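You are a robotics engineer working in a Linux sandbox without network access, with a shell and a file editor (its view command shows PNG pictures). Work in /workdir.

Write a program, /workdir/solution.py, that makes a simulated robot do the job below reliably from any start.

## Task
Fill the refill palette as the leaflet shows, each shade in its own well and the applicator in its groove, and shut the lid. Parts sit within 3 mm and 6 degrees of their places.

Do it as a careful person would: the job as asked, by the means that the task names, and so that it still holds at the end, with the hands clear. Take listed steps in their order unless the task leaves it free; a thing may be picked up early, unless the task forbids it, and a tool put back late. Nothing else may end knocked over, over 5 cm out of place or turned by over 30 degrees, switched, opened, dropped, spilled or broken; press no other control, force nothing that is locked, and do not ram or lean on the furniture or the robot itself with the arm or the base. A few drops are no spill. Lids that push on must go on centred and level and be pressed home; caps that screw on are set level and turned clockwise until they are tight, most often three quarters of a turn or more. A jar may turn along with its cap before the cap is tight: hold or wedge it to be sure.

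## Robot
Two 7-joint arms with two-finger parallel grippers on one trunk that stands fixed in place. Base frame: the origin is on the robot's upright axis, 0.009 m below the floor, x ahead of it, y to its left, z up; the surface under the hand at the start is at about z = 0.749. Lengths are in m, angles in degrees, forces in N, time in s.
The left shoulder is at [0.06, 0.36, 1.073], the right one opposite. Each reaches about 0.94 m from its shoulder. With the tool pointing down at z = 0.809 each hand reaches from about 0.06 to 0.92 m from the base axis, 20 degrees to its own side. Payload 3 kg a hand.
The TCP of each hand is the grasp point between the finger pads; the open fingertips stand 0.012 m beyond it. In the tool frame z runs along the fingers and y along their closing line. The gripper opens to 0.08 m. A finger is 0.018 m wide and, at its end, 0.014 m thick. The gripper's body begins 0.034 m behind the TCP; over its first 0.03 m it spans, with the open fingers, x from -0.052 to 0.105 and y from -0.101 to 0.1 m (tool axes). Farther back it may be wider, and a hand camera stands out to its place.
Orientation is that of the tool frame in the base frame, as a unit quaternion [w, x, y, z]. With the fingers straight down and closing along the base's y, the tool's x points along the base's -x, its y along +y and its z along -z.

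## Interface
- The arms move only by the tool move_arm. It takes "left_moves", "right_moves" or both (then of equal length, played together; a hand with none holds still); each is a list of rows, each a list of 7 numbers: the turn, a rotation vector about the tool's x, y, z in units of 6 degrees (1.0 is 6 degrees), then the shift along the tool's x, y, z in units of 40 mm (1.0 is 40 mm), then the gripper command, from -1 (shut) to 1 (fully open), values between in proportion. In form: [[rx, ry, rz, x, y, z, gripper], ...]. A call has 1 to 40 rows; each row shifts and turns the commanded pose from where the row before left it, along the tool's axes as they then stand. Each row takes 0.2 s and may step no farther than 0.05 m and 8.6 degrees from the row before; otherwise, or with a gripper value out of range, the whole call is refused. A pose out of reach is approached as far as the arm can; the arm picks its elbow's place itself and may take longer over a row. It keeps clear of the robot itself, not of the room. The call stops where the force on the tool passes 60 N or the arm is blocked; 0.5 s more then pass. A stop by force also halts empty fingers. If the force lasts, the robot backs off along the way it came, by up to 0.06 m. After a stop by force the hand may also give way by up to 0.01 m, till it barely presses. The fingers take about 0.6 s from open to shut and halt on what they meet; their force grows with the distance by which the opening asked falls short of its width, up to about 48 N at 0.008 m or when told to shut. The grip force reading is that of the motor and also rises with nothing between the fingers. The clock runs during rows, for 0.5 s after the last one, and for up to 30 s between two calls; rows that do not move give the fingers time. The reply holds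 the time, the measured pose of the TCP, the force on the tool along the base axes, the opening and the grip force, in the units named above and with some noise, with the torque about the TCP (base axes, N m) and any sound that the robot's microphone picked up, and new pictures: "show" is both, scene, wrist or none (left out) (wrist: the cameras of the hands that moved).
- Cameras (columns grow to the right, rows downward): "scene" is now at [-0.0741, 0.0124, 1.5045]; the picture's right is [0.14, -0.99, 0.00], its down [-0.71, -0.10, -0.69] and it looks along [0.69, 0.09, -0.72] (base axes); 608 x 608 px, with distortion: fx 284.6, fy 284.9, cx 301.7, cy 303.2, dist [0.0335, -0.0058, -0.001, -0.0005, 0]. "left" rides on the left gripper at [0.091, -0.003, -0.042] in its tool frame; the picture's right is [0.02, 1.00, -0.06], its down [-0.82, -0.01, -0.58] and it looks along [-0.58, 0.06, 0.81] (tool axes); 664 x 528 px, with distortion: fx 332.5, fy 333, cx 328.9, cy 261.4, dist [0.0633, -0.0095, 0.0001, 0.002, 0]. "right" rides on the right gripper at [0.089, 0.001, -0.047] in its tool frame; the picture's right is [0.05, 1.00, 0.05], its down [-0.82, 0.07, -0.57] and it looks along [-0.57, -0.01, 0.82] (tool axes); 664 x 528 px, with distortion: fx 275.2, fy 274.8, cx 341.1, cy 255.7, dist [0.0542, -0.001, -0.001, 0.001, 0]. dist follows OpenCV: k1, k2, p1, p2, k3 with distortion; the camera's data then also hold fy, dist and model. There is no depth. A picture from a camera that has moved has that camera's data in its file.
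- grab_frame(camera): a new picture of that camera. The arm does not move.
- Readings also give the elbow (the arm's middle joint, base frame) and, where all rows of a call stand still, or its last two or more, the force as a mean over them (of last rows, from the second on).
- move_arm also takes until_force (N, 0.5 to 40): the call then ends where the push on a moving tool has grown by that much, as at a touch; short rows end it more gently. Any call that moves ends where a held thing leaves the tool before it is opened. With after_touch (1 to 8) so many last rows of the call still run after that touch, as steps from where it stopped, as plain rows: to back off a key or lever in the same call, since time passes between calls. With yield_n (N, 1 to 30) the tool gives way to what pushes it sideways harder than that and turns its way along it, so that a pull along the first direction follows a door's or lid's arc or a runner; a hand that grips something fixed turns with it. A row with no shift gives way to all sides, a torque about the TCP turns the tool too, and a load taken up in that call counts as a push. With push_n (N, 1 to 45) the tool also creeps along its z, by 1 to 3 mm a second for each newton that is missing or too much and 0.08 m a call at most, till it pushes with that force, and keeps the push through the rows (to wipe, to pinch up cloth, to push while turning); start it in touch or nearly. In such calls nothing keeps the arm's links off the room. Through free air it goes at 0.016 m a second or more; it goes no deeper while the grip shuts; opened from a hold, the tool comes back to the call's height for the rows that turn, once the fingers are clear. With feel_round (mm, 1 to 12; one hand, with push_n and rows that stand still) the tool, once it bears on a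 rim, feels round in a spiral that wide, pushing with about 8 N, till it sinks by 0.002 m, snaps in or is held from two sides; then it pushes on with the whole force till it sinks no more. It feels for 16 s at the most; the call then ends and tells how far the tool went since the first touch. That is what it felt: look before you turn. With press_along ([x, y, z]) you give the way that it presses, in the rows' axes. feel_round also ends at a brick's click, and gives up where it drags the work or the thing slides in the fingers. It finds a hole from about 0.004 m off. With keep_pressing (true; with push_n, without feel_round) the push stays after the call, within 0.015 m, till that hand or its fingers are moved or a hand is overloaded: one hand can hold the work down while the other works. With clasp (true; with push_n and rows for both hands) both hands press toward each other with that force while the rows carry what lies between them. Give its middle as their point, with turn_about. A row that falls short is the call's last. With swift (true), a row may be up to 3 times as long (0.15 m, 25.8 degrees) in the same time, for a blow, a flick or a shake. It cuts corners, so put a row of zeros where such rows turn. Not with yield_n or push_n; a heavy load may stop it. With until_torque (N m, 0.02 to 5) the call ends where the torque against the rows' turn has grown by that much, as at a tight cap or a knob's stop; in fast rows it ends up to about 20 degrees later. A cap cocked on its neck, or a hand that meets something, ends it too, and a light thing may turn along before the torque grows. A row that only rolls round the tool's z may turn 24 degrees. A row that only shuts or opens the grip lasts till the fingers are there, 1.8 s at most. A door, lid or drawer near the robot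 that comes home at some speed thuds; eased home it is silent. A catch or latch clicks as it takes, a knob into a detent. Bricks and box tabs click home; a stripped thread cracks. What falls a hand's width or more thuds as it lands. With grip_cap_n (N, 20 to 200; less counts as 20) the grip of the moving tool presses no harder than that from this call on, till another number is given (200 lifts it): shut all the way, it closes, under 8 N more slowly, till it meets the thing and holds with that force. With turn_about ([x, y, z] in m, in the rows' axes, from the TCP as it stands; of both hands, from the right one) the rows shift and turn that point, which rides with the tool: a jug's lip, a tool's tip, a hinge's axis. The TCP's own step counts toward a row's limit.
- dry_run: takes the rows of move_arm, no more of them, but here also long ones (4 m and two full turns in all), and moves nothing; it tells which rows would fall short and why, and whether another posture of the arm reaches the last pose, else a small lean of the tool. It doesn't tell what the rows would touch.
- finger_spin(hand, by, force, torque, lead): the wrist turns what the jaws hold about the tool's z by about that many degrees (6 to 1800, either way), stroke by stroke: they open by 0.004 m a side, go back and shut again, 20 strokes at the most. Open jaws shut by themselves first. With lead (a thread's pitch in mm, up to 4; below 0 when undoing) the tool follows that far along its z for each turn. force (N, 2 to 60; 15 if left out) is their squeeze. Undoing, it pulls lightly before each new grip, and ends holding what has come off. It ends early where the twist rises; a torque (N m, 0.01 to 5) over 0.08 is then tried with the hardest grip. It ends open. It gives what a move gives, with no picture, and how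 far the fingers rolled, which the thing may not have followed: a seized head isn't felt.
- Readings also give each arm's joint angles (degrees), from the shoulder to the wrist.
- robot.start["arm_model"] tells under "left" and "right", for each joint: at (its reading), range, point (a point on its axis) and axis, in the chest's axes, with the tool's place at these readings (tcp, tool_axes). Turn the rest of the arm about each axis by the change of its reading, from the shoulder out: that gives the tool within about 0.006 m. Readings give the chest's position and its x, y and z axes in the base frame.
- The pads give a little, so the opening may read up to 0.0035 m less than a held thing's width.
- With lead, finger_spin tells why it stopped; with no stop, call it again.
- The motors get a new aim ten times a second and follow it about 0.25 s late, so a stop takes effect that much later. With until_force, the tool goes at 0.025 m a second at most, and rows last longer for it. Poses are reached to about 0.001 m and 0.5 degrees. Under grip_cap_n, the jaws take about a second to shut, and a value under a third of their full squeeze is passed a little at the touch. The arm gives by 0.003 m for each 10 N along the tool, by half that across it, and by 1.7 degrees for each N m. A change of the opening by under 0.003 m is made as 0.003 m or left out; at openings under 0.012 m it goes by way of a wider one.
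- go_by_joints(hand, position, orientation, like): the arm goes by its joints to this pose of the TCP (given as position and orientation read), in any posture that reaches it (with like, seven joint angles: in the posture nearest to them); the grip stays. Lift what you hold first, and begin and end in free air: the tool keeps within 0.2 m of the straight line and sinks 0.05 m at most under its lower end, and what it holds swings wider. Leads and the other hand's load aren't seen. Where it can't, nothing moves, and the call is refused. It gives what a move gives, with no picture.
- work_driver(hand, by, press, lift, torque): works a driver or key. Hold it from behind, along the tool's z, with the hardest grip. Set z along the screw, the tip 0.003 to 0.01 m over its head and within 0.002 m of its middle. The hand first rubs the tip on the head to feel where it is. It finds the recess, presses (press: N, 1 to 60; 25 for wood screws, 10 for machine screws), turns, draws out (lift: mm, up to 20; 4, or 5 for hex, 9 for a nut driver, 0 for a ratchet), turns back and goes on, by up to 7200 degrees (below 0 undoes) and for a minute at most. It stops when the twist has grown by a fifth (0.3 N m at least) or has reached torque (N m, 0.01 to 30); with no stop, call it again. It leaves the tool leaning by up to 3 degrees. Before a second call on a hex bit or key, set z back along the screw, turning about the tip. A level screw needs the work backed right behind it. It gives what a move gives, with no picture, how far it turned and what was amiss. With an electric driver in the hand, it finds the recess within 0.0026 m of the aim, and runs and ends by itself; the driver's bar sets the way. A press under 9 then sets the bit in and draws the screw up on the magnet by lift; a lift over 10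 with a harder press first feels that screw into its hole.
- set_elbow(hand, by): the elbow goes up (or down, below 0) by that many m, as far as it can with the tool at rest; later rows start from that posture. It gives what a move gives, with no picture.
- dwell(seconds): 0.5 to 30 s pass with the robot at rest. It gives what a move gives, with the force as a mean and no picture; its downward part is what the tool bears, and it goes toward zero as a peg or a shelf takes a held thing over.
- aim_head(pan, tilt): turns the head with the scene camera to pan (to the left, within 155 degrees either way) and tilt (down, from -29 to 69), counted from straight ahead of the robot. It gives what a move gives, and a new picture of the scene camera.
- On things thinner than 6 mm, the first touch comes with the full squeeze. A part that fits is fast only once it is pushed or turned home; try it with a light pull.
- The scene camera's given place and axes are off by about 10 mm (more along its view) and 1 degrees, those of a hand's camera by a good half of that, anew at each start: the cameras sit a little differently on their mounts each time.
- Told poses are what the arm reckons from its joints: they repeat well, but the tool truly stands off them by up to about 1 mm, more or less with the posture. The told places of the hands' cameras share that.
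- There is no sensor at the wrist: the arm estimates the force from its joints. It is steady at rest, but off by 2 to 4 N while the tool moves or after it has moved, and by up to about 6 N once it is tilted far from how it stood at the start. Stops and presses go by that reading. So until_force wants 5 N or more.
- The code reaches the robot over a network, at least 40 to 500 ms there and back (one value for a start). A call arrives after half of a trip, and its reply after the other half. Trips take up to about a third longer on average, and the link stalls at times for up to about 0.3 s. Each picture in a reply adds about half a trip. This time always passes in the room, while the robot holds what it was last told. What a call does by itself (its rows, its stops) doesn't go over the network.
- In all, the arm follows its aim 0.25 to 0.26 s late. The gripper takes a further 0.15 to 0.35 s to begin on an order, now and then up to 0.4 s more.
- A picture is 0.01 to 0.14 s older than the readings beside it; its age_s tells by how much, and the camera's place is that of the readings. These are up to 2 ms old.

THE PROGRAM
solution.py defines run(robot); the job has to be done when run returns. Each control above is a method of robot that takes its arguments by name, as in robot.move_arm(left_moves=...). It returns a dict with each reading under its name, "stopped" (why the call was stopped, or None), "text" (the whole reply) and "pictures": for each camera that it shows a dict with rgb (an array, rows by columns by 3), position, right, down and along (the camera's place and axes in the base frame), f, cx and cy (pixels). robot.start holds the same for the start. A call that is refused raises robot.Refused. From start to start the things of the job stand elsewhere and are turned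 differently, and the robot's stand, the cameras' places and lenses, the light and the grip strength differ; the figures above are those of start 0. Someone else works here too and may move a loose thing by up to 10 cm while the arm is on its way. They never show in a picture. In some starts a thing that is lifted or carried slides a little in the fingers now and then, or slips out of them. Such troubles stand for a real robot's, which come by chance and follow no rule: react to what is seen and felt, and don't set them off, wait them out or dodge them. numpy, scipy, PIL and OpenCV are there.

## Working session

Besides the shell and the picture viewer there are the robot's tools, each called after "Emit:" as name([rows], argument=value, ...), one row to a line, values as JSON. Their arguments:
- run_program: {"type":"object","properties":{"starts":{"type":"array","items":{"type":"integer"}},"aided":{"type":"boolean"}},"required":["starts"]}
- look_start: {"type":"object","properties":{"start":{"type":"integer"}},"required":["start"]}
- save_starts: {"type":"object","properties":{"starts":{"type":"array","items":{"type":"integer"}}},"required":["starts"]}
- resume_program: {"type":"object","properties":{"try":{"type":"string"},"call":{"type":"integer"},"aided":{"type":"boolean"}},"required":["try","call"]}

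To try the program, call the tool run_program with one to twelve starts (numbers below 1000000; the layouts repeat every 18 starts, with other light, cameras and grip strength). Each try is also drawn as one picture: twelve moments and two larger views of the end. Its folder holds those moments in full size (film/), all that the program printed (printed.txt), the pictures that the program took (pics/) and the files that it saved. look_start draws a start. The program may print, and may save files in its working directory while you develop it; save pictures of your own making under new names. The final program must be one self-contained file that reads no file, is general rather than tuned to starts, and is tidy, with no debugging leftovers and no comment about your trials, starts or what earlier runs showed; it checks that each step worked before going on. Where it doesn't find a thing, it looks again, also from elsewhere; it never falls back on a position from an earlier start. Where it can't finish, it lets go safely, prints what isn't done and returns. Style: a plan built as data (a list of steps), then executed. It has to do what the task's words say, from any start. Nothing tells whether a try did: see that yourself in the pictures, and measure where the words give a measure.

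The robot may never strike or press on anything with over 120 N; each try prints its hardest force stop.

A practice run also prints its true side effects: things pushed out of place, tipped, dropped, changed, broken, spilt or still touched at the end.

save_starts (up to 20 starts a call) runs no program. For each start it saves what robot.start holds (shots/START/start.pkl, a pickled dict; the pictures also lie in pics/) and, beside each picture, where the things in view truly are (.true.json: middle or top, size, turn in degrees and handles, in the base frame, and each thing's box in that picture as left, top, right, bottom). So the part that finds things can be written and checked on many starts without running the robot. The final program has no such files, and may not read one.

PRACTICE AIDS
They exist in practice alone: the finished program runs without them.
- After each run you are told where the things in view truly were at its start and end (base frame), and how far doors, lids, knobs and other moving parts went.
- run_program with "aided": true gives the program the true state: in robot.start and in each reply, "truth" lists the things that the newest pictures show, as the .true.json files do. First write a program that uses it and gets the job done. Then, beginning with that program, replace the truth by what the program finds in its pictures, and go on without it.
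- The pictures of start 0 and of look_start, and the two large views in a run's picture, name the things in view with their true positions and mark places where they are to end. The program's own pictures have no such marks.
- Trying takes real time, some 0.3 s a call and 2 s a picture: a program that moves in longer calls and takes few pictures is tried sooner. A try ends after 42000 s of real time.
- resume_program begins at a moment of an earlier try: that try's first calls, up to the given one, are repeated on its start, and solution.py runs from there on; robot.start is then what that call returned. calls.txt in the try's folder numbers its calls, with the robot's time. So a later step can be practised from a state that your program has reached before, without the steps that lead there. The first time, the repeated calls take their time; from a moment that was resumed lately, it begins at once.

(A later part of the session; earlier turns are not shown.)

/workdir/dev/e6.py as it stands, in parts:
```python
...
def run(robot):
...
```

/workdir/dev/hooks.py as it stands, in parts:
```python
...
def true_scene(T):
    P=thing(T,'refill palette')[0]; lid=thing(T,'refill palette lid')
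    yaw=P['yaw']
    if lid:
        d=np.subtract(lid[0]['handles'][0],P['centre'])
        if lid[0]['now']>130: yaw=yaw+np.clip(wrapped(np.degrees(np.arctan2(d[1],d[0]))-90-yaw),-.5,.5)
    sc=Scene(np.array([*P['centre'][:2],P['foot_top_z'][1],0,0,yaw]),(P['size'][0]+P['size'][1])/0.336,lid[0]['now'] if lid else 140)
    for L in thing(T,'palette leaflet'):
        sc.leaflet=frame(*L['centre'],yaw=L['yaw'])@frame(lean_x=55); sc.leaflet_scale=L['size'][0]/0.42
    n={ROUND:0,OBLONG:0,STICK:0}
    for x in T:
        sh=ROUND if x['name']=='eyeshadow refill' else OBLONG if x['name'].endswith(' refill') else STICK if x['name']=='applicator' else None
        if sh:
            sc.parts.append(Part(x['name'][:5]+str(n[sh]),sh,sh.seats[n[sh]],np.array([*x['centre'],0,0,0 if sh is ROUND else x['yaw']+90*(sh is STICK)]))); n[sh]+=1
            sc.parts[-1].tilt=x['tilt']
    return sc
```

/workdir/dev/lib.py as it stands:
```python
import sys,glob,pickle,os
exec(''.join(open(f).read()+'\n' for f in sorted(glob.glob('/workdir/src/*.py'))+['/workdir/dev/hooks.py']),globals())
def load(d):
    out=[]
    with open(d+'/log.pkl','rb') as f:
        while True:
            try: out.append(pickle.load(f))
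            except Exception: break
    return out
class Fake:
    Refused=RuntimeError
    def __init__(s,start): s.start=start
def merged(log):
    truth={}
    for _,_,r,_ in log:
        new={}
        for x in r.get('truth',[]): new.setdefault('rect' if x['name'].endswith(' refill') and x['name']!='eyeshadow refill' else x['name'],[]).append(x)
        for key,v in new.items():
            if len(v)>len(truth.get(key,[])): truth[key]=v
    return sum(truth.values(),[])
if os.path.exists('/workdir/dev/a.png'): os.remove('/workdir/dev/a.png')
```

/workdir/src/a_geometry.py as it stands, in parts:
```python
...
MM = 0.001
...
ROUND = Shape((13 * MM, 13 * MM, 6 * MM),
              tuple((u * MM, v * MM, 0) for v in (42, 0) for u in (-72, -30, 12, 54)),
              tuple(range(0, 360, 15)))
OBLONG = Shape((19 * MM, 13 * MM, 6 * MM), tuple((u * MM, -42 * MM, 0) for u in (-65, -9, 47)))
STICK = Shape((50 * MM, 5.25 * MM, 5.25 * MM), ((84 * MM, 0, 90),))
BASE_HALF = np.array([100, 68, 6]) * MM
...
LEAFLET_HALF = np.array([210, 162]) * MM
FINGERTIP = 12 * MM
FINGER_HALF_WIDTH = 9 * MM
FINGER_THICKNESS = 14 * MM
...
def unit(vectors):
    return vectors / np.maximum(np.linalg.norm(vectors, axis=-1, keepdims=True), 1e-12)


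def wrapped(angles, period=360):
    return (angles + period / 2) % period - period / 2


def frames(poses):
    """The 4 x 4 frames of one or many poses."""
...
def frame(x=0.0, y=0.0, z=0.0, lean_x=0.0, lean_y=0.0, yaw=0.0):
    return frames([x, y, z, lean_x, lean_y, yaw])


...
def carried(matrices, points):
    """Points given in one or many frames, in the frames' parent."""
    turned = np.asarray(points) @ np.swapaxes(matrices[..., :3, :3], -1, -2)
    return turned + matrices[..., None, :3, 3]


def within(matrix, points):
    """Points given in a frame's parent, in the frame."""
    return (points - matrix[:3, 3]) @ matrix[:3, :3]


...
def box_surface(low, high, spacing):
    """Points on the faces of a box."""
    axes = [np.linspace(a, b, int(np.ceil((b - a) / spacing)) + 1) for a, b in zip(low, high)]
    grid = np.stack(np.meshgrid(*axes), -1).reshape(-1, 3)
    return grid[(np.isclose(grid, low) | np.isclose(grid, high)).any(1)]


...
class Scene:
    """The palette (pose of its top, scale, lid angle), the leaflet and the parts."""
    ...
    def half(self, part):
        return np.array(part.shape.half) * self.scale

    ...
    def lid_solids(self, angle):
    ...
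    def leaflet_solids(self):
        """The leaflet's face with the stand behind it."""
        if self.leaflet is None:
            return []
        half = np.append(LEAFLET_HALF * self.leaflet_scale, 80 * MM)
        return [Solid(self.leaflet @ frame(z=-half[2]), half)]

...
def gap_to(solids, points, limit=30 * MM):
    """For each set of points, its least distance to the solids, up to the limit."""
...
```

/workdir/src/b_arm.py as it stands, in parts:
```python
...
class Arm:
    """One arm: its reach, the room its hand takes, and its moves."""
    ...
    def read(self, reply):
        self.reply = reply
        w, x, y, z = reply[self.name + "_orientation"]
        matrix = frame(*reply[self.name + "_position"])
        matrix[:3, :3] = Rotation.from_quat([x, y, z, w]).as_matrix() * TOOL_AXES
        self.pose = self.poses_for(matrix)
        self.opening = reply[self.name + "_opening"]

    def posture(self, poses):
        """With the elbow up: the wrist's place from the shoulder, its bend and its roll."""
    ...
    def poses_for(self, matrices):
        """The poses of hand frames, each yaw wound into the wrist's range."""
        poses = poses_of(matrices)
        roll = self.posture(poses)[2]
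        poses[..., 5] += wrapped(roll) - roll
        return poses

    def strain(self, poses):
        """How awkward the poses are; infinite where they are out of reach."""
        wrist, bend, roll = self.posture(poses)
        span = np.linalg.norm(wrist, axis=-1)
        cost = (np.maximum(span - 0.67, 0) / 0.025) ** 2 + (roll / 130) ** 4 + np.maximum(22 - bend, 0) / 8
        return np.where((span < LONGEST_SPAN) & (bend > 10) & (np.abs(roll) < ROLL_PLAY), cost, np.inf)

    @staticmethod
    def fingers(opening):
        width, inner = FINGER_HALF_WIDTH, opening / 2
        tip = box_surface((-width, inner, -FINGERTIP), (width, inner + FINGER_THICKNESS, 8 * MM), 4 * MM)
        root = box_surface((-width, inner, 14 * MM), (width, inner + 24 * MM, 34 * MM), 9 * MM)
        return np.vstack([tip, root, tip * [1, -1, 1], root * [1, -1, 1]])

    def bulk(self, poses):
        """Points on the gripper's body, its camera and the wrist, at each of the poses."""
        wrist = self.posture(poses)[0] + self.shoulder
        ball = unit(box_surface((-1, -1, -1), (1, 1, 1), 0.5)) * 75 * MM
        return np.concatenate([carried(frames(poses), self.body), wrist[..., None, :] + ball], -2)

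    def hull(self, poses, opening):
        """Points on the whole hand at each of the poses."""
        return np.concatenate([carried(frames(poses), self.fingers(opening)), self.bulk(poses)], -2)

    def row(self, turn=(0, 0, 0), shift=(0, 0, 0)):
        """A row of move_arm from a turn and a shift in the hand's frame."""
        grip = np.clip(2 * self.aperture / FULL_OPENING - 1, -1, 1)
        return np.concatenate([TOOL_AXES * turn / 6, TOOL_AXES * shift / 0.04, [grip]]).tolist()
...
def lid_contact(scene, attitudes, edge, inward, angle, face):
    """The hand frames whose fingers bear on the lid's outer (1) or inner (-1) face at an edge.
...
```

```bash
cd /workdir && python - <<'E'
exec(open('/workdir/dev/lib.py').read())
TT=pickle.load(open('data/truth.pkl','rb'))
for i in 2,11,5:
  T,st=TT[i]; sc=true_scene(T); arms=[Arm(Fake(st),n) for n in('left','right')]
  for p in sc.parts: p.seated=1
  for att,edge,inw in ((0,0,90),(0,-.148,0),(0,1,0)),((0,-60,180),(-.1,-.12,0),(1,0,0)),((15,-58,180),(-.1,-.12,0),(1,0,0)),((30,-52,210),(-.1,-.12,0),(1,0,0)),((0,60,0),(.1,-.12,0),(-1,0,0)):
    A=frame(yaw=sc.palette[5])@frames([(0,0,0,*att)])
    a=arms[0] if att[1]<0 or (att[1]==0 and i!=2) else arms[1]
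    m,s=lid_contact(sc,A,np.array(edge)*sc.scale,np.array(inw),140,1); p=a.poses_for(m); h=a.hull(p,0)
    w,b,r=a.posture(p)
    print(i,att,p[0,:3],'slant %.0f span %.3f bend %.0f roll %.0f'%(s[0],np.linalg.norm(w),b[0],r[0]),'leaf',gap_to(sc.leaflet_solids(),h),'lid',gap_to(sc.lid_solids(140),a.bulk(p)),'tab %.3f'%(h[...,2].min()-sc.table))
E
```

```text
2 (0, 0, 90) [ 0.7943 -0.1753  0.8241] slant 50 span 0.670 bend 55 roll -68 leaf [0.03] lid [0.0103] tab 0.068
2 (0, -60, 180) [ 0.7939 -0.0791  0.8092] slant 24 span 0.738 bend 69 roll 120 leaf [-0.0118] lid [0.0171] tab 0.040
2 (15, -58, 180) [ 0.7918 -0.0783  0.8087] slant 32 span 0.707 bend 51 roll 100 leaf [0.009] lid [0.0155] tab 0.037
2 (30, -52, 210) [ 0.7995 -0.0798  0.7963] slant 41 span 0.700 bend 35 roll 111 leaf [0.0033] lid [0.0025] tab 0.027
2 (0, 60, 0) [ 0.7642 -0.2666  0.8092] slant 24 span 0.628 bend 65 roll -92 leaf [-0.008] lid [0.0171] tab 0.040
11 (0, 0, 90) [0.8069 0.0463 0.8273] slant 50 span 0.723 bend 75 roll 65 leaf [0.0278] lid [0.0097] tab 0.078
11 (0, -60, 180) [0.7945 0.1527 0.8104] slant 24 span 0.682 bend 71 roll 100 leaf [-0.0423] lid [0.0165] tab 0.048
11 (15, -58, 180) [0.7924 0.1532 0.8099] slant 32 span 0.648 bend 57 roll 83 leaf [-0.022] lid [0.0149] tab 0.045
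11 (30, -52, 210) [0.8002 0.1525 0.7975] slant 41 span 0.633 bend 44 roll 94 leaf [-0.0292] lid [0.0016] tab 0.035
11 (0, 60, 0) [ 0.7839 -0.0584  0.8104] slant 24 span 0.671 bend 59 roll -101 leaf [-0.0262] lid [0.0165] tab 0.048
5 (0, 0, 90) [0.9069 0.0909 0.8295] slant 50 span 0.802 bend 75 roll 62 leaf [0.03] lid [0.0099] tab 0.075
5 (0, -60, 180) [0.8904 0.1934 0.8132] slant 24 span 0.760 bend 79 roll 116 leaf [-0.0264] lid [0.0166] tab 0.046
5 (15, -58, 180) [0.8883 0.1938 0.8127] slant 32 span 0.719 bend 64 roll 104 leaf [-0.0055] lid [0.0151] tab 0.043
5 (30, -52, 210) [0.8961 0.1935 0.8003] slant 41 span 0.702 bend 46 roll 112 leaf [0.0009] lid [0.0018] tab 0.033
5 (0, 60, 0) [ 0.8894 -0.0114  0.8132] slant 24 span 0.777 bend 67 roll -121 leaf [-0.0252] lid [0.0166] tab 0.046
```

```bash
cd /workdir
python - <<'E'
exec(open('/workdir/dev/lib.py').read())
out=[]
for i,k in (5,2),(10,1),(13,7),(8,3):
    P=[list(r['pictures'].values())[0] for n,_,r,t in load(f'data/c{i}') if t=='calib' and n=='grab_frame']
    out.append(P[k]['rgb'][::-1,::-1,::-1])
cv2.imwrite('dev/a.png',np.vstack([np.hstack(out[:2]),np.hstack(out[2:])]))
E
```

```text
(no output)
```

View /workdir/dev/a.png

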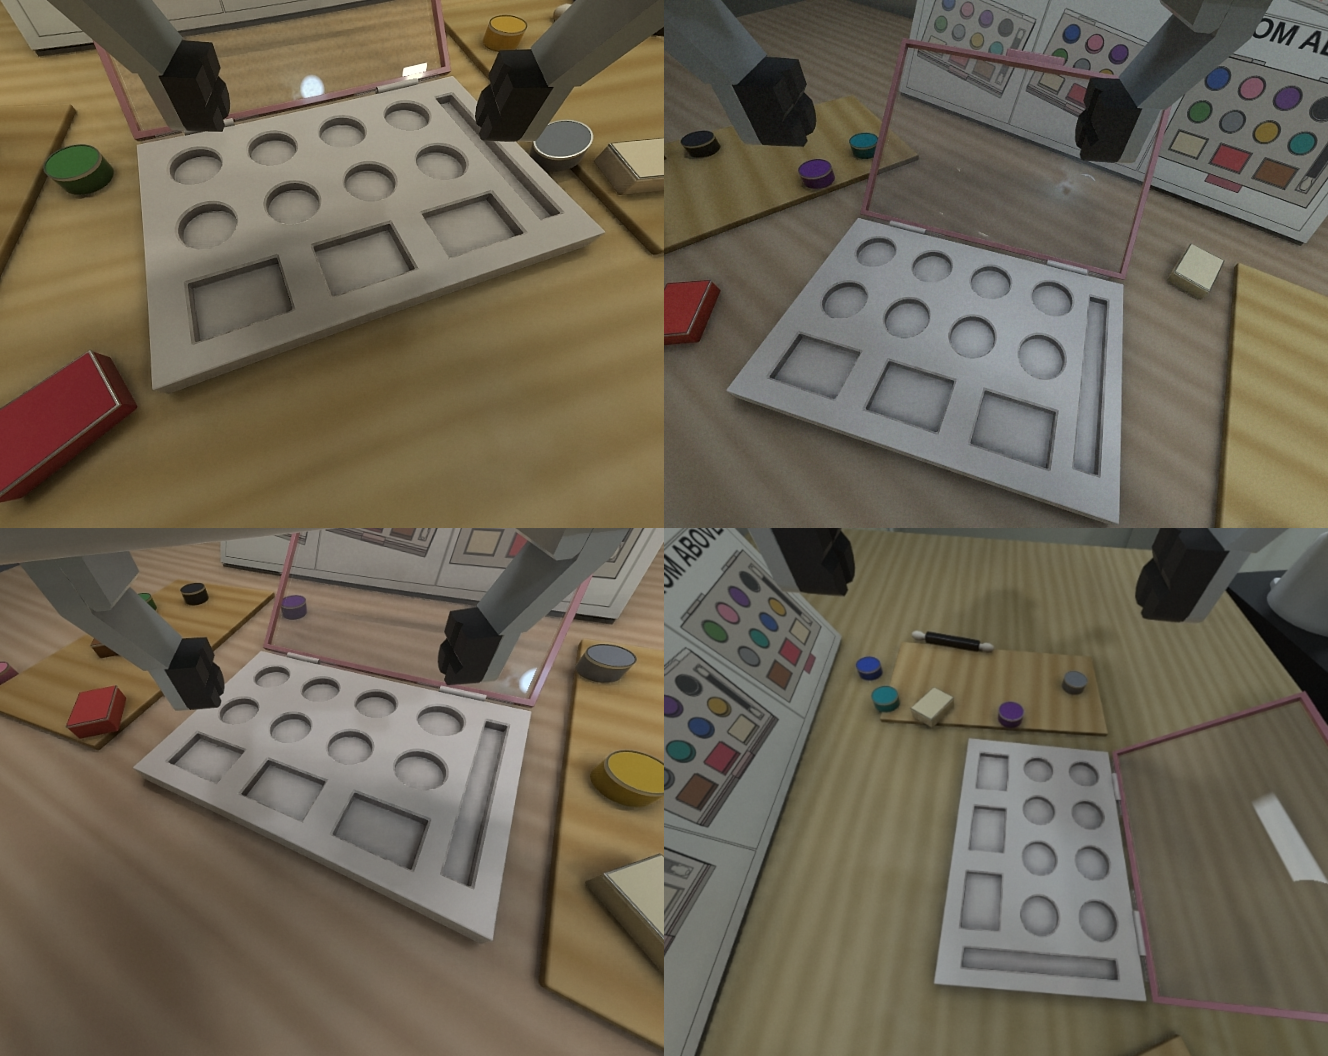

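```bash
cd /workdir && cat > src/c_view.py <<'E'
# ---------------------------------------------------------------- pictures

def blurred(image, sigma):
    """A Gaussian blur that leaves unknown pixels out."""
    known = np.isfinite(image)
    total = cv2.GaussianBlur(np.where(known, image, 0).astype(np.float32), (0, 0), sigma)
    weight = cv2.GaussianBlur(known.astype(np.float32), (0, 0), sigma)
    return np.where(known, total / np.maximum(weight, 1e-6), np.float32(np.nan))


def sampled(image, pixels):
    """An image's values at these pixels; NaN outside of it."""
    flat = np.nan_to_num(pixels.reshape(-1, 2), nan=-9).astype(np.float32)
    rows = np.pad(flat, ((0, 1024 - len(flat) % 1024), (0, 0))).reshape(-1, 1024, 2)
    values = cv2.remap(image, rows, None, cv2.INTER_LINEAR, borderValue=(np.nan,) * 4)
    return values.reshape(-1, *image.shape[2:])[:len(flat)].reshape(*pixels.shape[:-1], *image.shape[2:])


def known_mean(values, axis=None):
    """The mean of the values that are not NaN; NaN without any."""
    count = np.isfinite(values).sum(axis)
    return np.nansum(values, axis) / np.where(count, count, np.nan)


def plane_grid(low, high, height, step):
    """Points on a level plane; x runs along the columns and y along the rows."""
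    x, y = np.meshgrid(np.arange(low[0], high[0], step), np.arange(low[1], high[1], step))
    return np.stack([x, y, np.full_like(x, height)], -1)


class View:
    """A picture with its camera. Colours are logarithms, and NaN where the fingers are."""

    def __init__(self, picture, arm=None):
        self.arm = arm
        self.focal = np.array([picture["f"], picture.get("fy", picture["f"])])
        self.centre = np.array([picture["cx"], picture["cy"]])
        self.distortion = picture.get("dist", np.zeros(5))
        axes = np.array([picture["right"], picture["down"], picture["along"]]).T
        self.told = frame(*picture["position"])
        self.told[:3, :3] = Rotation.from_matrix(axes).as_matrix()
        self.colour = np.log(cv2.GaussianBlur(np.float32(picture["rgb"]), (0, 0), 0.7) + 10)
        if arm:
            hidden = np.zeros(self.colour.shape[:2], np.uint8)
            for piece in arm.finger_pieces(arm.opening):
                corners = self.project(carried(frames(arm.pose), piece), limit=50)
                cv2.fillConvexPoly(hidden, cv2.convexHull(corners.astype(np.int32)), 1)
            self.colour[cv2.dilate(hidden, np.ones((7, 7), np.uint8)) > 0] = np.nan
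        self.light = self.colour @ np.float32([0, 0.3, 0.7])

    @property
    def camera(self):
        return self.told @ frames(self.arm.mount) if self.arm else self.told

    def project(self, points, camera=None, limit=4):
        """The pixels of points; NaN for those far out of view."""
        local = within(self.camera if camera is None else camera, points)
        depth = np.maximum(local[..., 2], 1e-6)
        x, y = local[..., 0] / depth, local[..., 1] / depth
        k1, k2, p1, p2, k3 = self.distortion
        square = x * x + y * y
        r2 = np.where(square < limit, np.minimum(square, 4), np.nan)
        gain = 1 + r2 * (k1 + r2 * (k2 + r2 * k3)) + 2 * (p1 * y + p2 * x)
        return np.stack([x * gain + p2 * r2, y * gain + p1 * r2], -1) * self.focal + self.centre

    def colours(self, points):
        return sampled(self.colour, self.project(points))

    def find_edges(self, matrix, outline, reach, lines=False):
        """Near an outline in the given frame: where the light drops outward, or where dark lines run."""
        points, outward = outline
        pixels, beside, ahead = [self.project(carried(matrix, points + step * MM))
                                 for step in (0, outward, np.cross(outward, [0, 0, 1]))]
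        along = unit(ahead - pixels)
        normals = along[:, ::-1] * [1, -1]
        normals *= np.sign(((beside - pixels) * normals).sum(-1, keepdims=True))
        steps = np.arange(-reach - 2, reach + 2.1, 0.25)
        line = pixels[:, None] + steps[:, None] * normals[:, None]
        profile = np.mean([sampled(self.light, line + side * along[:, None]) for side in (-1.5, 0, 1.5)], 0)
        if lines:
            strength = np.minimum(profile[:, :-16], profile[:, 16:]) - profile[:, 8:-8]
        else:
            strength = profile[:, 4:-12] - profile[:, 12:-4]
        steps, seen = steps[8:-8], np.isfinite(profile).all(1)
        strength = np.nan_to_num(strength) * np.exp(-0.5 * (steps / reach) ** 2)
        offsets = steps[strength.argmax(1)]
        found = seen & (strength.max(1) > 0.025) & (np.abs(offsets) < reach)
        return Edges(self, points[found], (pixels + offsets[:, None] * normals)[found], normals[found], seen.sum())


@dataclass
class Edges:
    """Points of an outline with the pixels where they were found, out of so many in view."""
    view: View
    points: np.ndarray
    pixels: np.ndarray
    normals: np.ndarray
    in_view: int

    def misses(self, matrix, camera=None):
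        """By how many pixels the outline misses its edges if it stands in this frame."""
        pixels = self.view.project(carried(matrix, self.points), camera)
        return np.nan_to_num(((pixels - self.pixels) * self.normals).sum(-1), nan=50)

    def fit_share(self, matrix):
        return (np.abs(self.misses(matrix)) < 1.5).sum() / max(self.in_view, 60)


def sized(matrix, scale):
    return matrix @ np.diag([scale, scale, scale, 1])


def adjusted(misses, start, spread):
    """The values near the start, by about the spread, that make the misses least."""
    def residuals(change):
        pixels = misses(start + change * spread)
        return np.concatenate([np.sign(pixels) * np.sqrt(np.log1p(pixels ** 2)), change])
    return start + least_squares(residuals, np.zeros(len(start)), diff_step=1e-4, max_nfev=40).x * spread
E
cat > src/d_palette.py <<'E'
# ---------------------------------------------------------------- finding the palette

TABLE_HEIGHT = 0.745
WORK_AREA = np.array([0.36, -0.66]), np.array([1.04, 0.66])
WELL_MARGIN = 1.3 * MM


def rim_points(half, spacing, circle=False):
    """Points round a rectangle or circle at height 0, with their outward directions."""
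    if circle:
        angles = np.linspace(0, 2 * np.pi, int(2 * np.pi * half[0] / spacing), endpoint=False)
        outward = np.column_stack([np.cos(angles), np.sin(angles), 0 * angles])
        return outward * half[0], outward
    points, outward = [], []
    for axis, sign in product((0, 1), (-1, 1)):
        count = max(2, int(2 * half[1 - axis] / spacing))
        for share in (np.arange(count) + 0.5) / count * 2 - 1:
            outward.append(sign * np.eye(3)[axis])
            points.append(outward[-1] * half[axis] + share * half[1 - axis] * np.eye(3)[1 - axis])
    return np.array(points), np.array(outward)


def palette_outline(filled=()):
    """The edges of the palette's white top: its border and the rims of its empty wells."""
    pieces = [rim_points(BASE_HALF, 3 * MM)]
    for shape in ROUND, OBLONG, STICK:
        points, outward = rim_points(np.add(shape.half, WELL_MARGIN), 4 * MM, shape is ROUND)
        for seat in set(shape.seats) - set(filled):
            well = frame(*seat[:2], -0.5 * MM, yaw=seat[2])
            pieces.append((carried(well, points), -outward @ well[:3, :3].T))
    return tuple(np.vstack(column) for column in zip(*pieces))


def search_palette(view, outline, area, height, yaws, scales):
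    """The pose and scale at which the outline best matches the view, seen from above."""
    step, reach = 2 * MM, 68
    grid = plane_grid(area[0] - reach * step, area[1] + reach * step, height, step)
    light = blurred(sampled(view.light, view.project(grid)), 0.8)
    slope = np.nan_to_num(np.stack(np.gradient(light)[::-1], -1))
    field = cv2.GaussianBlur(slope / (np.linalg.norm(slope, axis=-1, keepdims=True) + 0.03), (0, 0), 0.8)
    options = []
    for yaw, scale in product(yaws, scales):
        turn = frame(yaw=yaw)
        cells = np.rint(carried(turn, outline[0] * scale)[:, :2] / step).astype(int) + reach
        template = np.zeros((2 * reach + 1, 2 * reach + 1, 2), np.float32)
        template[cells[:, 1], cells[:, 0]] = -carried(turn, outline[1])[:, :2]
        _, score, _, (column, row) = cv2.minMaxLoc(cv2.matchTemplate(field, template, cv2.TM_CCORR))
        options.append((score, np.array([*grid[row + reach, column + reach], 0, 0, yaw]), scale))
    return max(options, key=lambda option: option[0])[1:]


def trace_palette(view, outline, pose, scale):
    """The palette's edges in a view, from a rough pose; None if they aren't there."""
    spread = np.array([10 * MM, 10 * MM, 10 * MM, 2, 2, 4])
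    for reach in 7, 5, 3, 3:
        edges = view.find_edges(sized(frames(pose), scale), outline, reach)
        pose = adjusted(lambda values: edges.misses(sized(frames(values), scale)), pose, spread)
    return edges if edges.fit_share(sized(frames(pose), scale)) > 0.55 else None


def find_palette(view):
    """A first scene from a view of the table; None if it doesn't show the palette."""
    outline = palette_outline()
    height = TABLE_HEIGHT + 2 * BASE_HALF[2]
    pose, scale = search_palette(view, outline, WORK_AREA, height, range(0, 360, 4), (0.92, 0.97, 1.02, 1.08))
    return Scene(pose, scale) if trace_palette(view, outline, pose, scale) else None


def sight_palette(scene, view):
    """The palette's edges in a view and its rough pose, sought ever farther from where it was."""
    outline = palette_outline([part.seat for part in scene.parts if part.seated])
    for reach, turn in (0.02, 4), (0.14, 40):
        area = scene.palette[:2] - reach, scene.palette[:2] + reach
        pose, scale = search_palette(view, outline, area, scene.palette[2],
                                     scene.palette[5] + np.arange(-turn, turn + 1, 2),
                                     scene.scale * np.array([0.92, 0.96, 1, 1.04, 1.08]))
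        edges = trace_palette(view, outline, pose, scale)
        if edges:
            return edges, pose
    return None, None


def calibrate(scene, arms, sightings):
    """Fit the palette's pose and scale and the cameras' mounts to many sightings; gives the share that fits."""
    def misses(values):
        matrix = sized(frame(*values[:3], yaw=values[3]), values[4])
        mounts = dict(zip(arms, frames(values[5:].reshape(-1, 6))))
        return np.concatenate([edges.misses(matrix, edges.view.told @ mounts[edges.view.arm]) for edges in sightings])

    start = np.array([*scene.palette[[0, 1, 2, 5]], scene.scale, *np.zeros(6 * len(arms))])
    spread = np.array([0.03, 0.03, 0.03, 5, 0.1, *[6 * MM, 6 * MM, 6 * MM, 0.7, 0.7, 0.7] * len(arms)])
    values = adjusted(misses, adjusted(lambda trial: misses(trial) / 10, start, spread), spread)
    scene.palette, scene.scale = np.array([*values[:3], 0, 0, values[3]]), values[4]
    for arm, mount in zip(arms, values[5:].reshape(-1, 6)):
        arm.mount = mount
    return (np.abs(misses(values)) < 1.5).mean()
E
python - <<'E'
s=open('/workdir/src/b_arm.py').read()
i=s.index('    @staticmethod\n    def fingers'); j=s.index('    def bulk')
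s=s[:i]+'''    @staticmethod
    def finger_pieces(opening):
        """Points on the tips and the shanks of both fingers."""
        width, inner = FINGER_HALF_WIDTH, opening / 2
        tip = box_surface((-width, inner, -FINGERTIP), (width, inner + FINGER_THICKNESS, 10 * MM), 4 * MM)
        shank = box_surface((-width - 2 * MM, inner, 10 * MM), (width + 2 * MM, inner + 19 * MM, 36 * MM), 9 * MM)
        shank[:, 1] += (shank[:, 2] - 10 * MM) * 0.35
        return [tip, shank, tip * [1, -1, 1], shank * [1, -1, 1]]

    def fingers(self, opening):
        return np.vstack(self.finger_pieces(opening))

'''+s[j:]
open('/workdir/src/b_arm.py','w').write(s)
E
cat >> dev/lib.py <<'E'
def views_of(d):
    """arms, list of (tag, View, truth) ; views are made with the mounts in data/cal.pkl if cal"""
    L=load(d); A={n:Arm(Fake(L[0][2]),n) for n in('left','right')}; return L,A
def make_views(L,A,pred=lambda t:True):
    out=[]
    for name,k,r,tag in L:
        if 'left_position' in r:
            for a in A.values(): a.read(r)
        if name=='grab_frame' and pred(tag):
            v=View(r['pictures'][k['camera']],A.get(k['camera'])); v.rgb=r['pictures'][k['camera']]['rgb']; v.tag=tag; v.truth=r.get('truth'); v.hand=A[k['camera']].pose if k['camera'] in A else None; out.append(v)
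    return out
def draw(v,pts,col=(0,255,255),im=None):
    im=v.rgb[...,::-1].copy() if im is None else im
    for q in v.project(pts).reshape(-1,2):
        if np.isfinite(q).all(): cv2.circle(im,tuple(int(round(x)) for x in q),0,col,-1)
    return im
def sheet(ims,cols,name='/workdir/dev/a.png'):
    ims=list(ims)
    while len(ims)%cols: ims.append(ims[0]*0)
    cv2.imwrite(name,np.vstack([np.hstack(ims[i:i+cols]) for i in range(0,len(ims),cols)]))
def pmap(f,xs):
    import multiprocessing as mp
    cv2.setNumThreads(1)
    with mp.get_context('fork').Pool(2) as p: return p.map(f,xs,1)
E
cat > dev/t6.py <<'E'
exec(open('/workdir/dev/lib.py').read())
def one(i):
    L,A=views_of(f'data/c{i}'); ts=true_scene(merged(L)); V=make_views(L,A,lambda t:t in('overview','calib','scene')); t0=_time.time()
    S=[find_palette(v) for v in V if v.tag!='calib']; t1=_time.time()
    ok=['-' if s is None else 'ok' if np.abs(s.palette-ts.palette)[:2].max()<.04 and abs(wrapped(s.palette[5]-ts.palette[5]))<6 else 'BAD' for s in S]
    sc=[s for s in S[1:] if s][0]
    E=[sight_palette(sc,v)[0] for v in V if v.tag=='calib']; G=[e for e in E if e]
    q=calibrate(sc,list(A.values()),G); d=sc.palette-ts.palette
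    print(i,ok,len(G),len(E),'%.2f'%q,(d[:3]*1e3).round(1),'%.2f %.3f'%(wrapped(d[5]),sc.scale-ts.scale),[(a.mount*[1e3,1e3,1e3,1,1,1]).round(1).tolist() for a in A.values()][0],'%.0f %.0fs'%(t1-t0,_time.time()-t1),flush=True)
    return sc.palette,sc.scale,{n:a.mount for n,a in A.items()}
pickle.dump(pmap(one,range(18)),open('data/cal.pkl','wb'))
E
OMP_NUM_THREADS=1 python dev/t6.py
```

```text
0 ['ok', 'ok', 'ok'] 10 10 0.90 [ 0.8 -0.2 13.4] 0.21 -0.003 [-5.0, 5.1, -2.3, 0.1, 0.4, -0.4] 17 1s
1 ['ok', 'ok', 'ok'] 10 10 0.86 [ -0.2   0.7 -10.7] 0.40 -0.003 [-1.3, -4.3, 16.9, -0.6, 0.6, -0.7] 18 1s
2 ['ok', 'ok', 'ok'] 10 10 0.86 [  0.6  -0.6 -11.3] 0.18 -0.002 [-0.5, -11.9, 13.3, -0.2, 0.2, -0.0] 17 1s
3 ['ok', 'ok', 'ok'] 10 10 0.94 [  0.6   0.1 -18.6] 0.38 0.002 [5.4, -6.7, 7.3, -0.4, 0.7, -0.1] 17 1s
5 ['ok', 'ok', 'ok'] 10 10 0.93 [ 0.4 -0.4  6.1] -0.40 -0.004 [-1.9, 6.1, -10.7, 0.2, -0.1, 0.5] 17 1s
4 ['ok', 'ok', 'ok'] 10 10 0.90 [ 0.5  0.1 -8.2] 0.21 -0.006 [1.3, -1.5, 21.3, 0.1, -0.7, -0.1] 18 1s
6 ['ok', 'ok', 'ok'] 10 10 0.92 [ 0.6 -0.4 13.8] 0.27 -0.002 [-4.1, 6.9, -13.8, 0.1, 0.5, 0.2] 17 1s
7 ['ok', 'ok', 'ok'] 10 10 0.90 [-0.4 -0.5  4.1] 0.22 -0.003 [4.2, -2.0, 4.5, -0.4, 0.1, -0.3] 17 1s
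9 ['ok', 'ok', 'ok'] 10 10 0.94 [-0.2  0.2  9.8] -0.20 -0.003 [2.0, 9.1, -8.5, -0.1, 0.4, -0.0] 17 1s
10 ['ok', 'ok', 'ok'] 10 10 0.67 [  0.7  -0.8 -12.5] 0.40 -0.005 [-8.5, -10.1, 9.3, 0.5, -0.1, -0.4] 17 1s
11 ['ok', 'ok', 'ok'] 10 10 0.83 [ -0.5   0.  -14.7] 0.00 -0.004 [-0.4, -10.7, 14.5, -0.6, -0.2, 0.3] 17 1s
12 ['ok', 'ok', 'ok'] 10 10 0.93 [ 0.6 -0.2  1.1] 0.37 -0.002 [-5.0, -0.2, 6.2, 0.1, 0.0, 0.3] 17 1s
13 ['ok', 'ok', 'ok'] 9 10 0.96 [-0.6  0.6 -9.4] 0.24 0.000 [2.7, -0.9, 23.9, -0.2, 1.1, 0.3] 17 2s
14 ['ok', 'ok', 'ok'] 10 10 0.90 [  0.8   0.3 -12.1] 0.13 0.000 [1.7, -4.6, 2.9, -0.2, -0.0, -0.3] 18 1s
15 ['ok', 'ok', 'ok'] 10 10 0.93 [ -0.2  -0.3 -14.5] 0.46 0.000 [0.2, -9.0, 7.4, -0.3, 0.4, -1.0] 18 1s
16 ['BAD', 'ok', 'ok'] 10 10 0.92 [0.6 0.1 4.5] -0.03 -0.001 [1.8, 5.2, 4.4, 0.4, -0.0, 0.2] 18 1s
17 ['ok', 'ok', 'ok'] 10 10 0.78 [  0.8  -0.2 -27.7] -1.39 -0.009 [1.7, -12.8, 44.4, -0.5, -0.4, 1.2] 18 1smultiprocessing.pool.RemoteTraceback: 
"""
Traceback (most recent call last):
  File "/workdir/dev/t6.py", line 7, in one
    E=[sight_palette(sc,v)[0] for v in V if v.tag=='calib']; G=[e for e in E if e]
       ~~~~~~~~~~~~~^^^^^^
  File "<string>", line 798, in sight_palette
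  File "<string>", line 770, in search_palette
IndexError: index 137 is out of bounds for axis 0 with size 137
"""

The above exception was the direct cause of the following exception:

Traceback (most recent call last):
  File "/workdir/dev/t6.py", line 11, in <module>
    pickle.dump(pmap(one,range(18)),open('data/cal.pkl','wb'))
                ~~~~^^^^^^^^^^^^^^^
  File "<string>", line 45, in pmap
IndexError: index 137 is out of bounds for axis 0 with size 137
```

```bash
cd /workdir && python - <<'E'
s=open('src/d_palette.py').read()
s=s.replace("    step, reach = 2 * MM, 68\n","    step = 2 * MM\n    reach = int(np.linalg.norm(BASE_HALF) * max(scales) / step) + 1\n")
s=s.replace('''def calibrate(scene, arms, sightings):
    """Fit the palette's pose and scale and the cameras' mounts to many sightings; gives the share that fits."""''','''def calibrate(scene, arms, sightings, height_spread):
    """Fit the palette's pose and scale and the cameras' mounts to many sightings; gives the share that fits."""''')
s=s.replace("np.array([0.03, 0.03, 0.03, 5, 0.1,","np.array([0.03, 0.03, height_spread, 5, 0.1,")
open('src/d_palette.py','w').write(s)
s=open('src/c_view.py').read()
s=s.replace(", diff_step=1e-4","")
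open('src/c_view.py','w').write(s)
E
cat > dev/t6.py <<'E'
exec(open('/workdir/dev/lib.py').read())
def one(i):
    L,A=views_of(f'data/c{i}'); ts=true_scene(merged(L)); V=make_views(L,A,lambda t:t in('overview','calib','scene')); t0=_time.time()
    sc=find_palette(V[1]) or find_palette(V[2])
    E=[sight_palette(sc,v)[0] for v in V if v.tag=='calib']; G=[e for e in E if e]; sc.palette[2]=ts.palette[2]+.0004; o=''
    for a in list(A.values())[::-1]:
        q=calibrate(sc,[a],[e for e in G if e.view.arm is a],1e-5); d=sc.palette-ts.palette
        o+=' %.2f %s %.1f %.3f'%(q,(d[:2]*1e3).round(1),wrapped(d[5]),sc.scale-ts.scale)
    print(i,len(G),o,flush=True)
    return sc.palette,sc.scale,{n:a.mount for n,a in A.items()}
R=pmap(one,range(18)); pickle.dump(R,open('data/cal.pkl','wb'))
M=np.array([m for r in R for m in r[2].values()]); print(M.mean(0),M.std(0))
E
OMP_NUM_THREADS=1 python dev/t6.py
cat >> dev/lib.py <<'E'
def setup(i,pred=lambda t:True):
    L,A=views_of(f'data/c{i}'); ts=true_scene(merged(L)); p,s,m=pickle.load(open('/workdir/data/cal.pkl','rb'))[i]
    for n in A: A[n].mount=m[n]
    ts.palette,ts.scale=p,s
    return ts,A,make_views(L,A,pred)
E
python - <<'E'
exec(open('/workdir/dev/lib.py').read())
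out=[]
for i in 1,5,9,16:
    ts,A,V=setup(i,lambda t:t=='far')
    g=plane_grid((-.24,-.19),(.24,.19),0,.0007)[::-1]
    im=np.nan_to_num(np.exp(V[0].colours(carried(ts.leaflet,g)))*1.5).clip(0,255).astype(np.uint8)[...,::-1].copy()
    for x in range(-200,201,50): cv2.putText(im,'|%d'%x,(int((x+240)/.7),535),0,.4,(0,255,255))
    for y in range(-150,151,50): cv2.putText(im,'_%d'%y,(0,int((190-y)/.7)),0,.4,(0,255,255))
    out.append(im)
sheet(out,2)
E
```

```text
0 10  0.97 [ 0.5 -0.5] -0.0 -0.004 0.86 [1. 0.] 0.1 -0.003
1 10  0.94 [0.2 0.2] 0.1 -0.005 0.86 [-0.4  1.1] 0.0 -0.001
2 10  0.88 [ 0.4 -0.8] 0.4 0.001 0.89 [ 0.8 -0.4] 0.1 -0.006
3 10  0.92 [ 0.4 -0.1] 0.3 0.003 0.97 [0.8 0.4] 0.1 -0.002
4 10  0.91 [0.5 0.6] 0.4 -0.005 0.92 [ 0.5 -0.3] 0.5 -0.004
5 10  0.95 [0.1 0. ] 0.1 -0.003 0.92 [ 0.6 -0.6] -0.0 -0.005
6 10  0.93 [ 0.9 -0.5] 0.1 -0.002 0.94 [ 0.3 -0.4] 0.1 -0.001
7 10  0.89 [-0.5 -0.6] 0.1 -0.003 0.91 [-0.2 -0.3] 0.2 -0.003
9 10  0.92 [-0.1  0.4] -0.0 -0.005 0.97 [-0.3  0.1] -0.3 -0.001
8 10  0.88 [ 0.1 -0.4] -0.1 -0.004 0.92 [-0.4 -0.6] 0.6 -0.003
10 10  0.91 [-3.4 -5.2] 4.0 -0.006 0.92 [ 0.8 -0.6] -0.0 -0.005
11 10  0.86 [-0.4  0.5] 0.3 0.001 0.84 [-0.6 -0.2] -0.1 -0.004
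12 10  0.91 [ 0.6 -0.3] 0.3 -0.003 0.94 [ 0.7 -0. ] 0.2 -0.002
13 9  1.00 [-0.5  0.4] -0.0 0.001 0.93 [-0.6  0.8] 0.3 -0.001
14 10  0.89 [ 0.6 -0.2] 0.1 -0.003 0.96 [1.  0.8] 0.6 0.000
15 10  0.98 [-0.2 -0.6] 0.0 0.001 0.92 [-0.1  0. ] 0.3 -0.002
16 10  0.93 [ 0.6 -0.1] -0.0 -0.005 0.92 [0.3 0.5] -0.0 -0.006
17 10  0.89 [0.8 0.8] -0.4 -0.003 0.85 [ 0.7 -1. ] -0.5 -0.007
[-0.0002  0.0008  0.0023  0.0546  0.0797 -0.0288] [0.0036 0.0034 0.0079 0.3665 0.4331 0.3441]
```

View /workdir/dev/a.png

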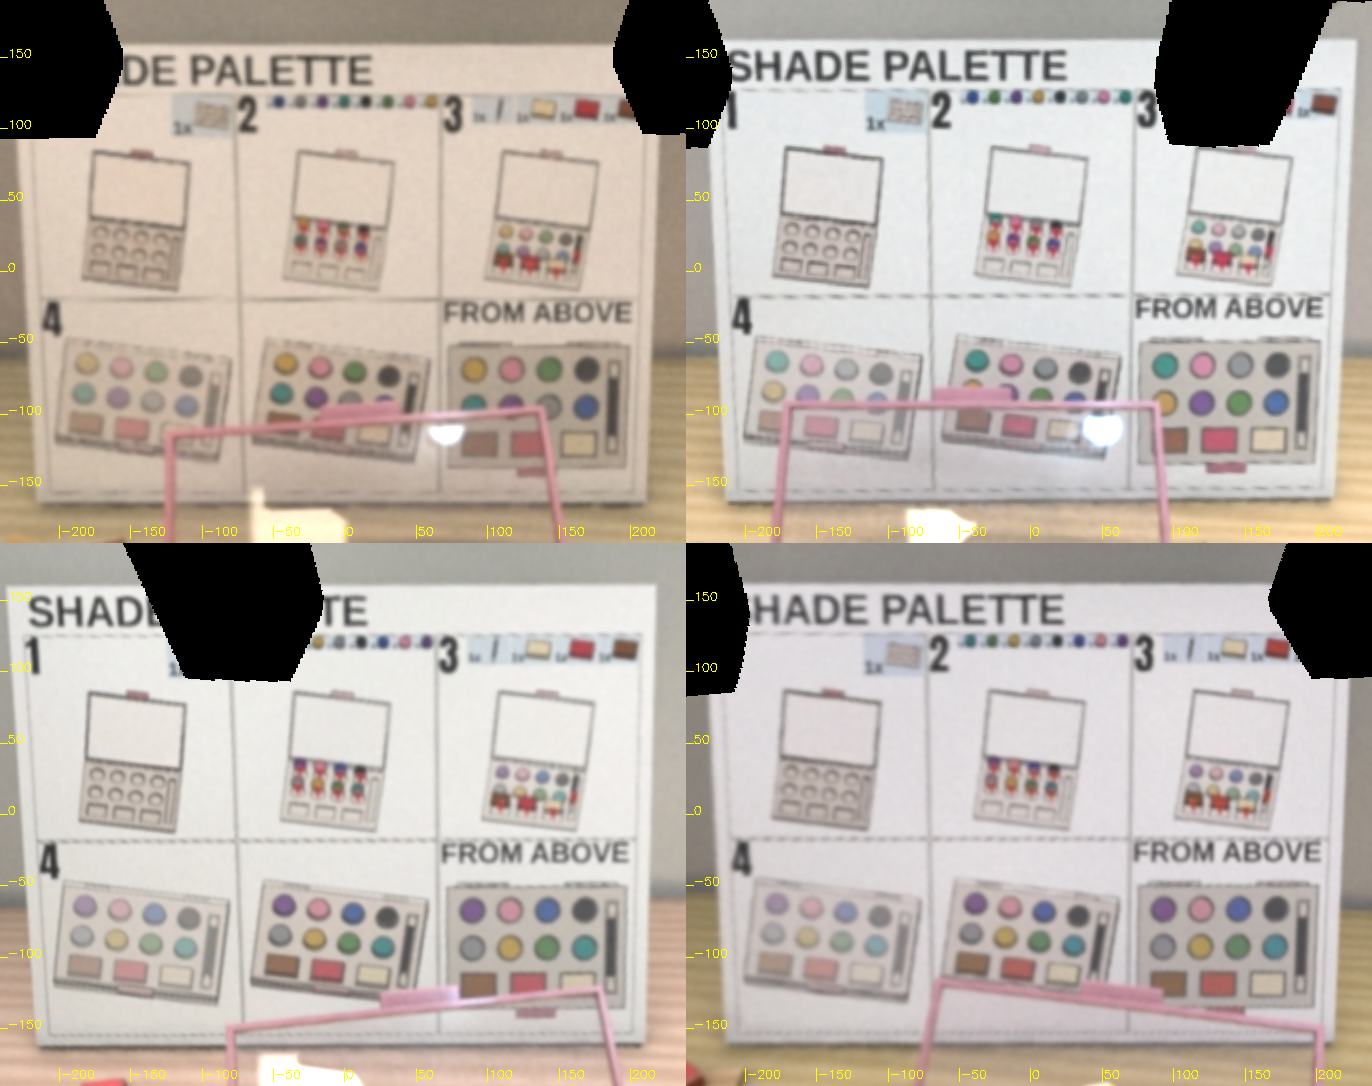

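```bash
cd /workdir && python - <<'E'
s=open('src/d_palette.py').read()
i=s.index('def trace_palette'); j=s.index('def find_palette')
s=s[:i]+'''def trace_palette(view, outline, pose, scale):
    """The palette's edges in a view, from a rough pose; None if they aren't there."""
    edges, pose = trace(view, outline, lambda trial: sized(frames(trial), scale), pose, [0.01, 0.01, 0.01, 2, 2, 4])
    return edges if edges.fit_share(sized(frames(pose), scale)) > 0.55 else None


'''+s[j:]
open('src/d_palette.py','w').write(s)
s=open('src/c_view.py').read()
s+='''

def trace(view, outline, placing, values, spread, lines=False):
    """Draw an outline onto its edges by the values that place it; gives the edges and the values."""
    for reach in 7, 5, 3, 3:
        edges = view.find_edges(placing(values), outline, reach, lines)
        values = adjusted(lambda trial: edges.misses(placing(trial)), values, np.array(spread))
    return edges, values
'''
open('src/c_view.py','w').write(s)
E
cat > src/e_leaflet.py <<'E'
# ---------------------------------------------------------------- the leaflet

# On the sheet, in mm from its middle: the lines between the panels, the places with much
# ink as (left, right, bottom, top), and the drawing of the filled palette from above.
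LEAFLET_COLUMNS, LEAFLET_ROWS = (-203, -68, 68, 203), (-144, -14, 116)
LEAFLET_INK = [(-200, 20, 122, 142), (72, 200, -33, -18), (73, 198, -128, -47), (-62, 58, -118, -50),
               (-198, -80, -118, -50), (-170, -105, -5, 38), (-35, 30, -5, 38), (100, 165, -5, 38)]
DRAWING_CENTRE, DRAWING_SCALE = np.array([135, -88, 0]) * MM, 0.63
LEAFLET_LEAN = 60


def leaflet_frame(scene, values):
    """The sheet's frame from the place of its lower edge, its yaw, its lean and its scale."""
    x, y, yaw, lean, scale = values
    return frame(x, y, scene.table + 3 * MM, yaw=yaw) @ frame(lean_x=lean) @ frame(y=LEAFLET_HALF[1] * scale)


def search_leaflet(scene, views):
    """The place and yaw of the leaflet at which its pattern of ink best matches the views."""
    step = 6 * MM
    margin = LEAFLET_HALF + 4 * step
    x, y, _ = np.moveaxis(plane_grid(-margin, (margin[0], LEAFLET_HALF[1]), 0, step), -1, 0)
    paper = (np.abs(x) < LEAFLET_HALF[0]) & (np.abs(y) < LEAFLET_HALF[1])
    for left, right, bottom, top in np.array(LEAFLET_INK) * MM:
        paper &= (x < left) | (x > right) | (y < bottom) | (y > top)
    strip = plane_grid((-0.75, -margin[1]), (0.75, LEAFLET_HALF[1]), 0, step)
    images = [np.clip(blurred(view.light, 1.5) - blurred(view.light, 25), -0.3, 0.3) for view in views]
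    options = []
    for yaw, distance in product(range(-135, -44, 5), np.arange(0.05, 0.5, 0.008)):
        foot = frame(*scene.palette[:2], yaw=yaw) @ frame(y=distance)
        points = carried(leaflet_frame(scene, [*foot[:2, 3], yaw, LEAFLET_LEAN, 1]), strip)
        seen = sum(np.nan_to_num(sampled(image, view.project(points))) for view, image in zip(views, images))
        _, score, _, (column, _) = cv2.minMaxLoc(cv2.matchTemplate(seen, np.float32(paper), cv2.TM_CCOEFF))
        middle = foot @ frame(x=strip[0, column, 0] + margin[0])
        options.append((score, [*middle[:2, 3], yaw, LEAFLET_LEAN, 1]))
    return np.array(max(options)[1])


def trace_leaflet(scene, view, values):
    """The leaflet's values as its lines in a view give them; None if they aren't there."""
    columns, rows = np.array(LEAFLET_COLUMNS) * MM, np.array(LEAFLET_ROWS) * MM
    marks = [(x, y, 0, 1, 0, 0) for x in columns for y in np.arange(rows[0], rows[-1], 4 * MM)]
    marks += [(x, y, 0, 0, 1, 0) for y in rows for x in np.arange(columns[0], columns[-1], 4 * MM)]

    def placing(trial):
        return sized(leaflet_frame(scene, trial), trial[4])

    edges, values = trace(view, np.hsplit(np.array(marks), 2), placing, values, [0.01, 0.01, 3, 1, 0.01], lines=True)
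    return values, edges.fit_share(placing(values)), edges
E
sed -i "s/sc.leaflet=frame(\*L\['centre'\],yaw=L\['yaw'\])@frame(lean_x=55)/sc.leaflet=frame(*L['centre'],yaw=L['yaw'])@frame(y=-.021,lean_x=60)/" dev/hooks.py
cat > dev/t7.py <<'E'
exec(open('/workdir/dev/lib.py').read())
def one(i):
    ts,A,V=setup(i,lambda t:t in('far','scene','overview','leaflet')); M={n:a.mount for n,a in A.items()}
    for a in A.values(): a.mount=np.zeros(6)
    t0=_time.time(); v0=search_leaflet(ts,V[:3]); t0=_time.time()-t0
    for n,a in A.items(): a.mount=M[n]
    v1=search_leaflet(ts,V[3:4])
    v2,q,e=trace_leaflet(ts,V[3],v1); v3,q3,_=trace_leaflet(ts,V[-1],v2)
    f=lambda v:(np.append(within(ts.leaflet,leaflet_frame(ts,v)[:3,3])*1e3,v[2]-np.degrees(np.arctan2(ts.leaflet[1,0],ts.leaflet[0,0])))).round().astype(int)
    print(i,f(v0),f(v1),f(v2),v2[3:].round(3),'%.2f'%q,f(v3),'%.2f %.0fs'%(q3,t0),flush=True)
    g=plane_grid((-.22,-.16),(.22,.16),0,.0005)[::-1]
    return np.exp(V[3].colours(carried(sized(leaflet_frame(ts,v2),v2[4]),g)))
im=(known_mean(np.array(pmap(one,range(18))),0)*1.5).clip(0,255).astype(np.uint8)[...,::-1].copy()
for x in range(-200,201,50): cv2.putText(im,'|%d'%x,(int((x+220)*2)-2,635),0,.4,(0,0,255))
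for y in range(-150,151,50): cv2.putText(im,'_%d'%y,(0,int((160-y)*2)),0,.4,(0,0,255))
for s in ROUND.seats+OBLONG.seats+STICK.seats:
    p=DRAWING_CENTRE[:2]+np.array(s[:2])*DRAWING_SCALE; cv2.circle(im,(int(p[0]*2000+440),int(319-p[1]*2000)),2,(0,255,255),-1)
for x in LEAFLET_COLUMNS:
    for y in LEAFLET_ROWS: cv2.circle(im,(x*2+440,319-2*y),2,(0,0,255),-1)
sheet([im],1)
E
OMP_NUM_THREADS=1 python dev/t7.py
```

```text
0 [ 2 11  3  1] [ 0 14 -3 -4] [ 2 17 -6  0] [59.951  1.009] 0.53 [ 4 17 -7  1] 0.37 3s
1 [6 9 6 3] [ 1 10  4 -2] [-1 14 -4  0] [59.724  1.001] 0.51 [-7 22 -8  0] 0.56 3s
2 [ 3 11  4 -2] [-2 15 -3 -2] [-1 15 -3  0] [59.956  1.004] 0.54 [ 2 13  6  2] 0.46 3s
3 [11 10  5 -1] [-1 11  4 -1] [ 0  2 10  0] [59.435  0.971] 0.72 [ 4  1 10  0] 0.82 3s
4 [-1  9  7 -3] [ 3 10  4  2] [-2  1 10  0] [59.475  0.968] 0.70 [1 2 6 0] 0.81 3s
5 [ 4  2 19 -5] [ 4 12  3  0] [ 1 17 -5  1] [59.961  1.007] 0.54 [-6 22 -7  1] 0.61 3s
6 [ 5 14 -4  1] [ 5 10  3  1] [ 1 16 -6  0] [59.889  1.005] 0.53 [ 3 16 -8  0] 0.44 3s
7 [11 11  3  2] [ 5 11  3  2] [-1  1 11  0] [59.802  0.97 ] 0.71 [-6  2 10  0] 0.69 3s
8 [14 16 -5 -2] [-4 16 -5 -2] [  2  20 -10   1] [59.345  1.014] 0.54 [ 3 17 -9  0] 0.44 3s
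9 [ 5  7  8 -3] [ 1 15 -6  2] [-2 16 -6  0] [59.907  1.006] 0.53 [-7 22 -8  0] 0.60 3s
10 [-8 11  3  1] [ 4 15 -4  1] [ 1 19 -8  0] [59.712  1.011] 0.53 [ 4 17 -9  0] 0.51 3s
11 [ 3 10  4 -1] [-3 10  4 -1] [-2 15 -4  1] [59.939  1.004] 0.52 [-8 24 -8  0] 0.53 3s
12 [-4 10  6 -2] [-4 14 -1 -2] [-1 15 -4  0] [59.406  1.004] 0.54 [-5 23 -9  0] 0.61 3s
13 [10  2 19  1] [ 4 10  5  1] [ 2  1 11  0] [59.462  0.969] 0.81 [ 5  1 10  1] 0.80 3s
14 [ 5 12  1  0] [ 5 12  1  0] [-1 16 -4 -1] [60.072  1.005] 0.52 [ 2 17 -9 -1] 0.49 3s
15 [ 3 12  2 -2] [-3 12  2 -2] [-1 16 -5  0] [59.717  1.005] 0.53 [ 2 17 -8  0] 0.41 3s
16 [-11 -24  63   4] [ 0 13  0 -1] [ 1 17 -5  0] [59.954  1.006] 0.51 [ 4 17 -9  0] 0.39 3s
17 [ 2 13  0  1] [-3 11  4 -4] [ 1  2 10 -1] [59.8    0.968] 0.67 [ 5  0  9 -1] 0.83 3s
```

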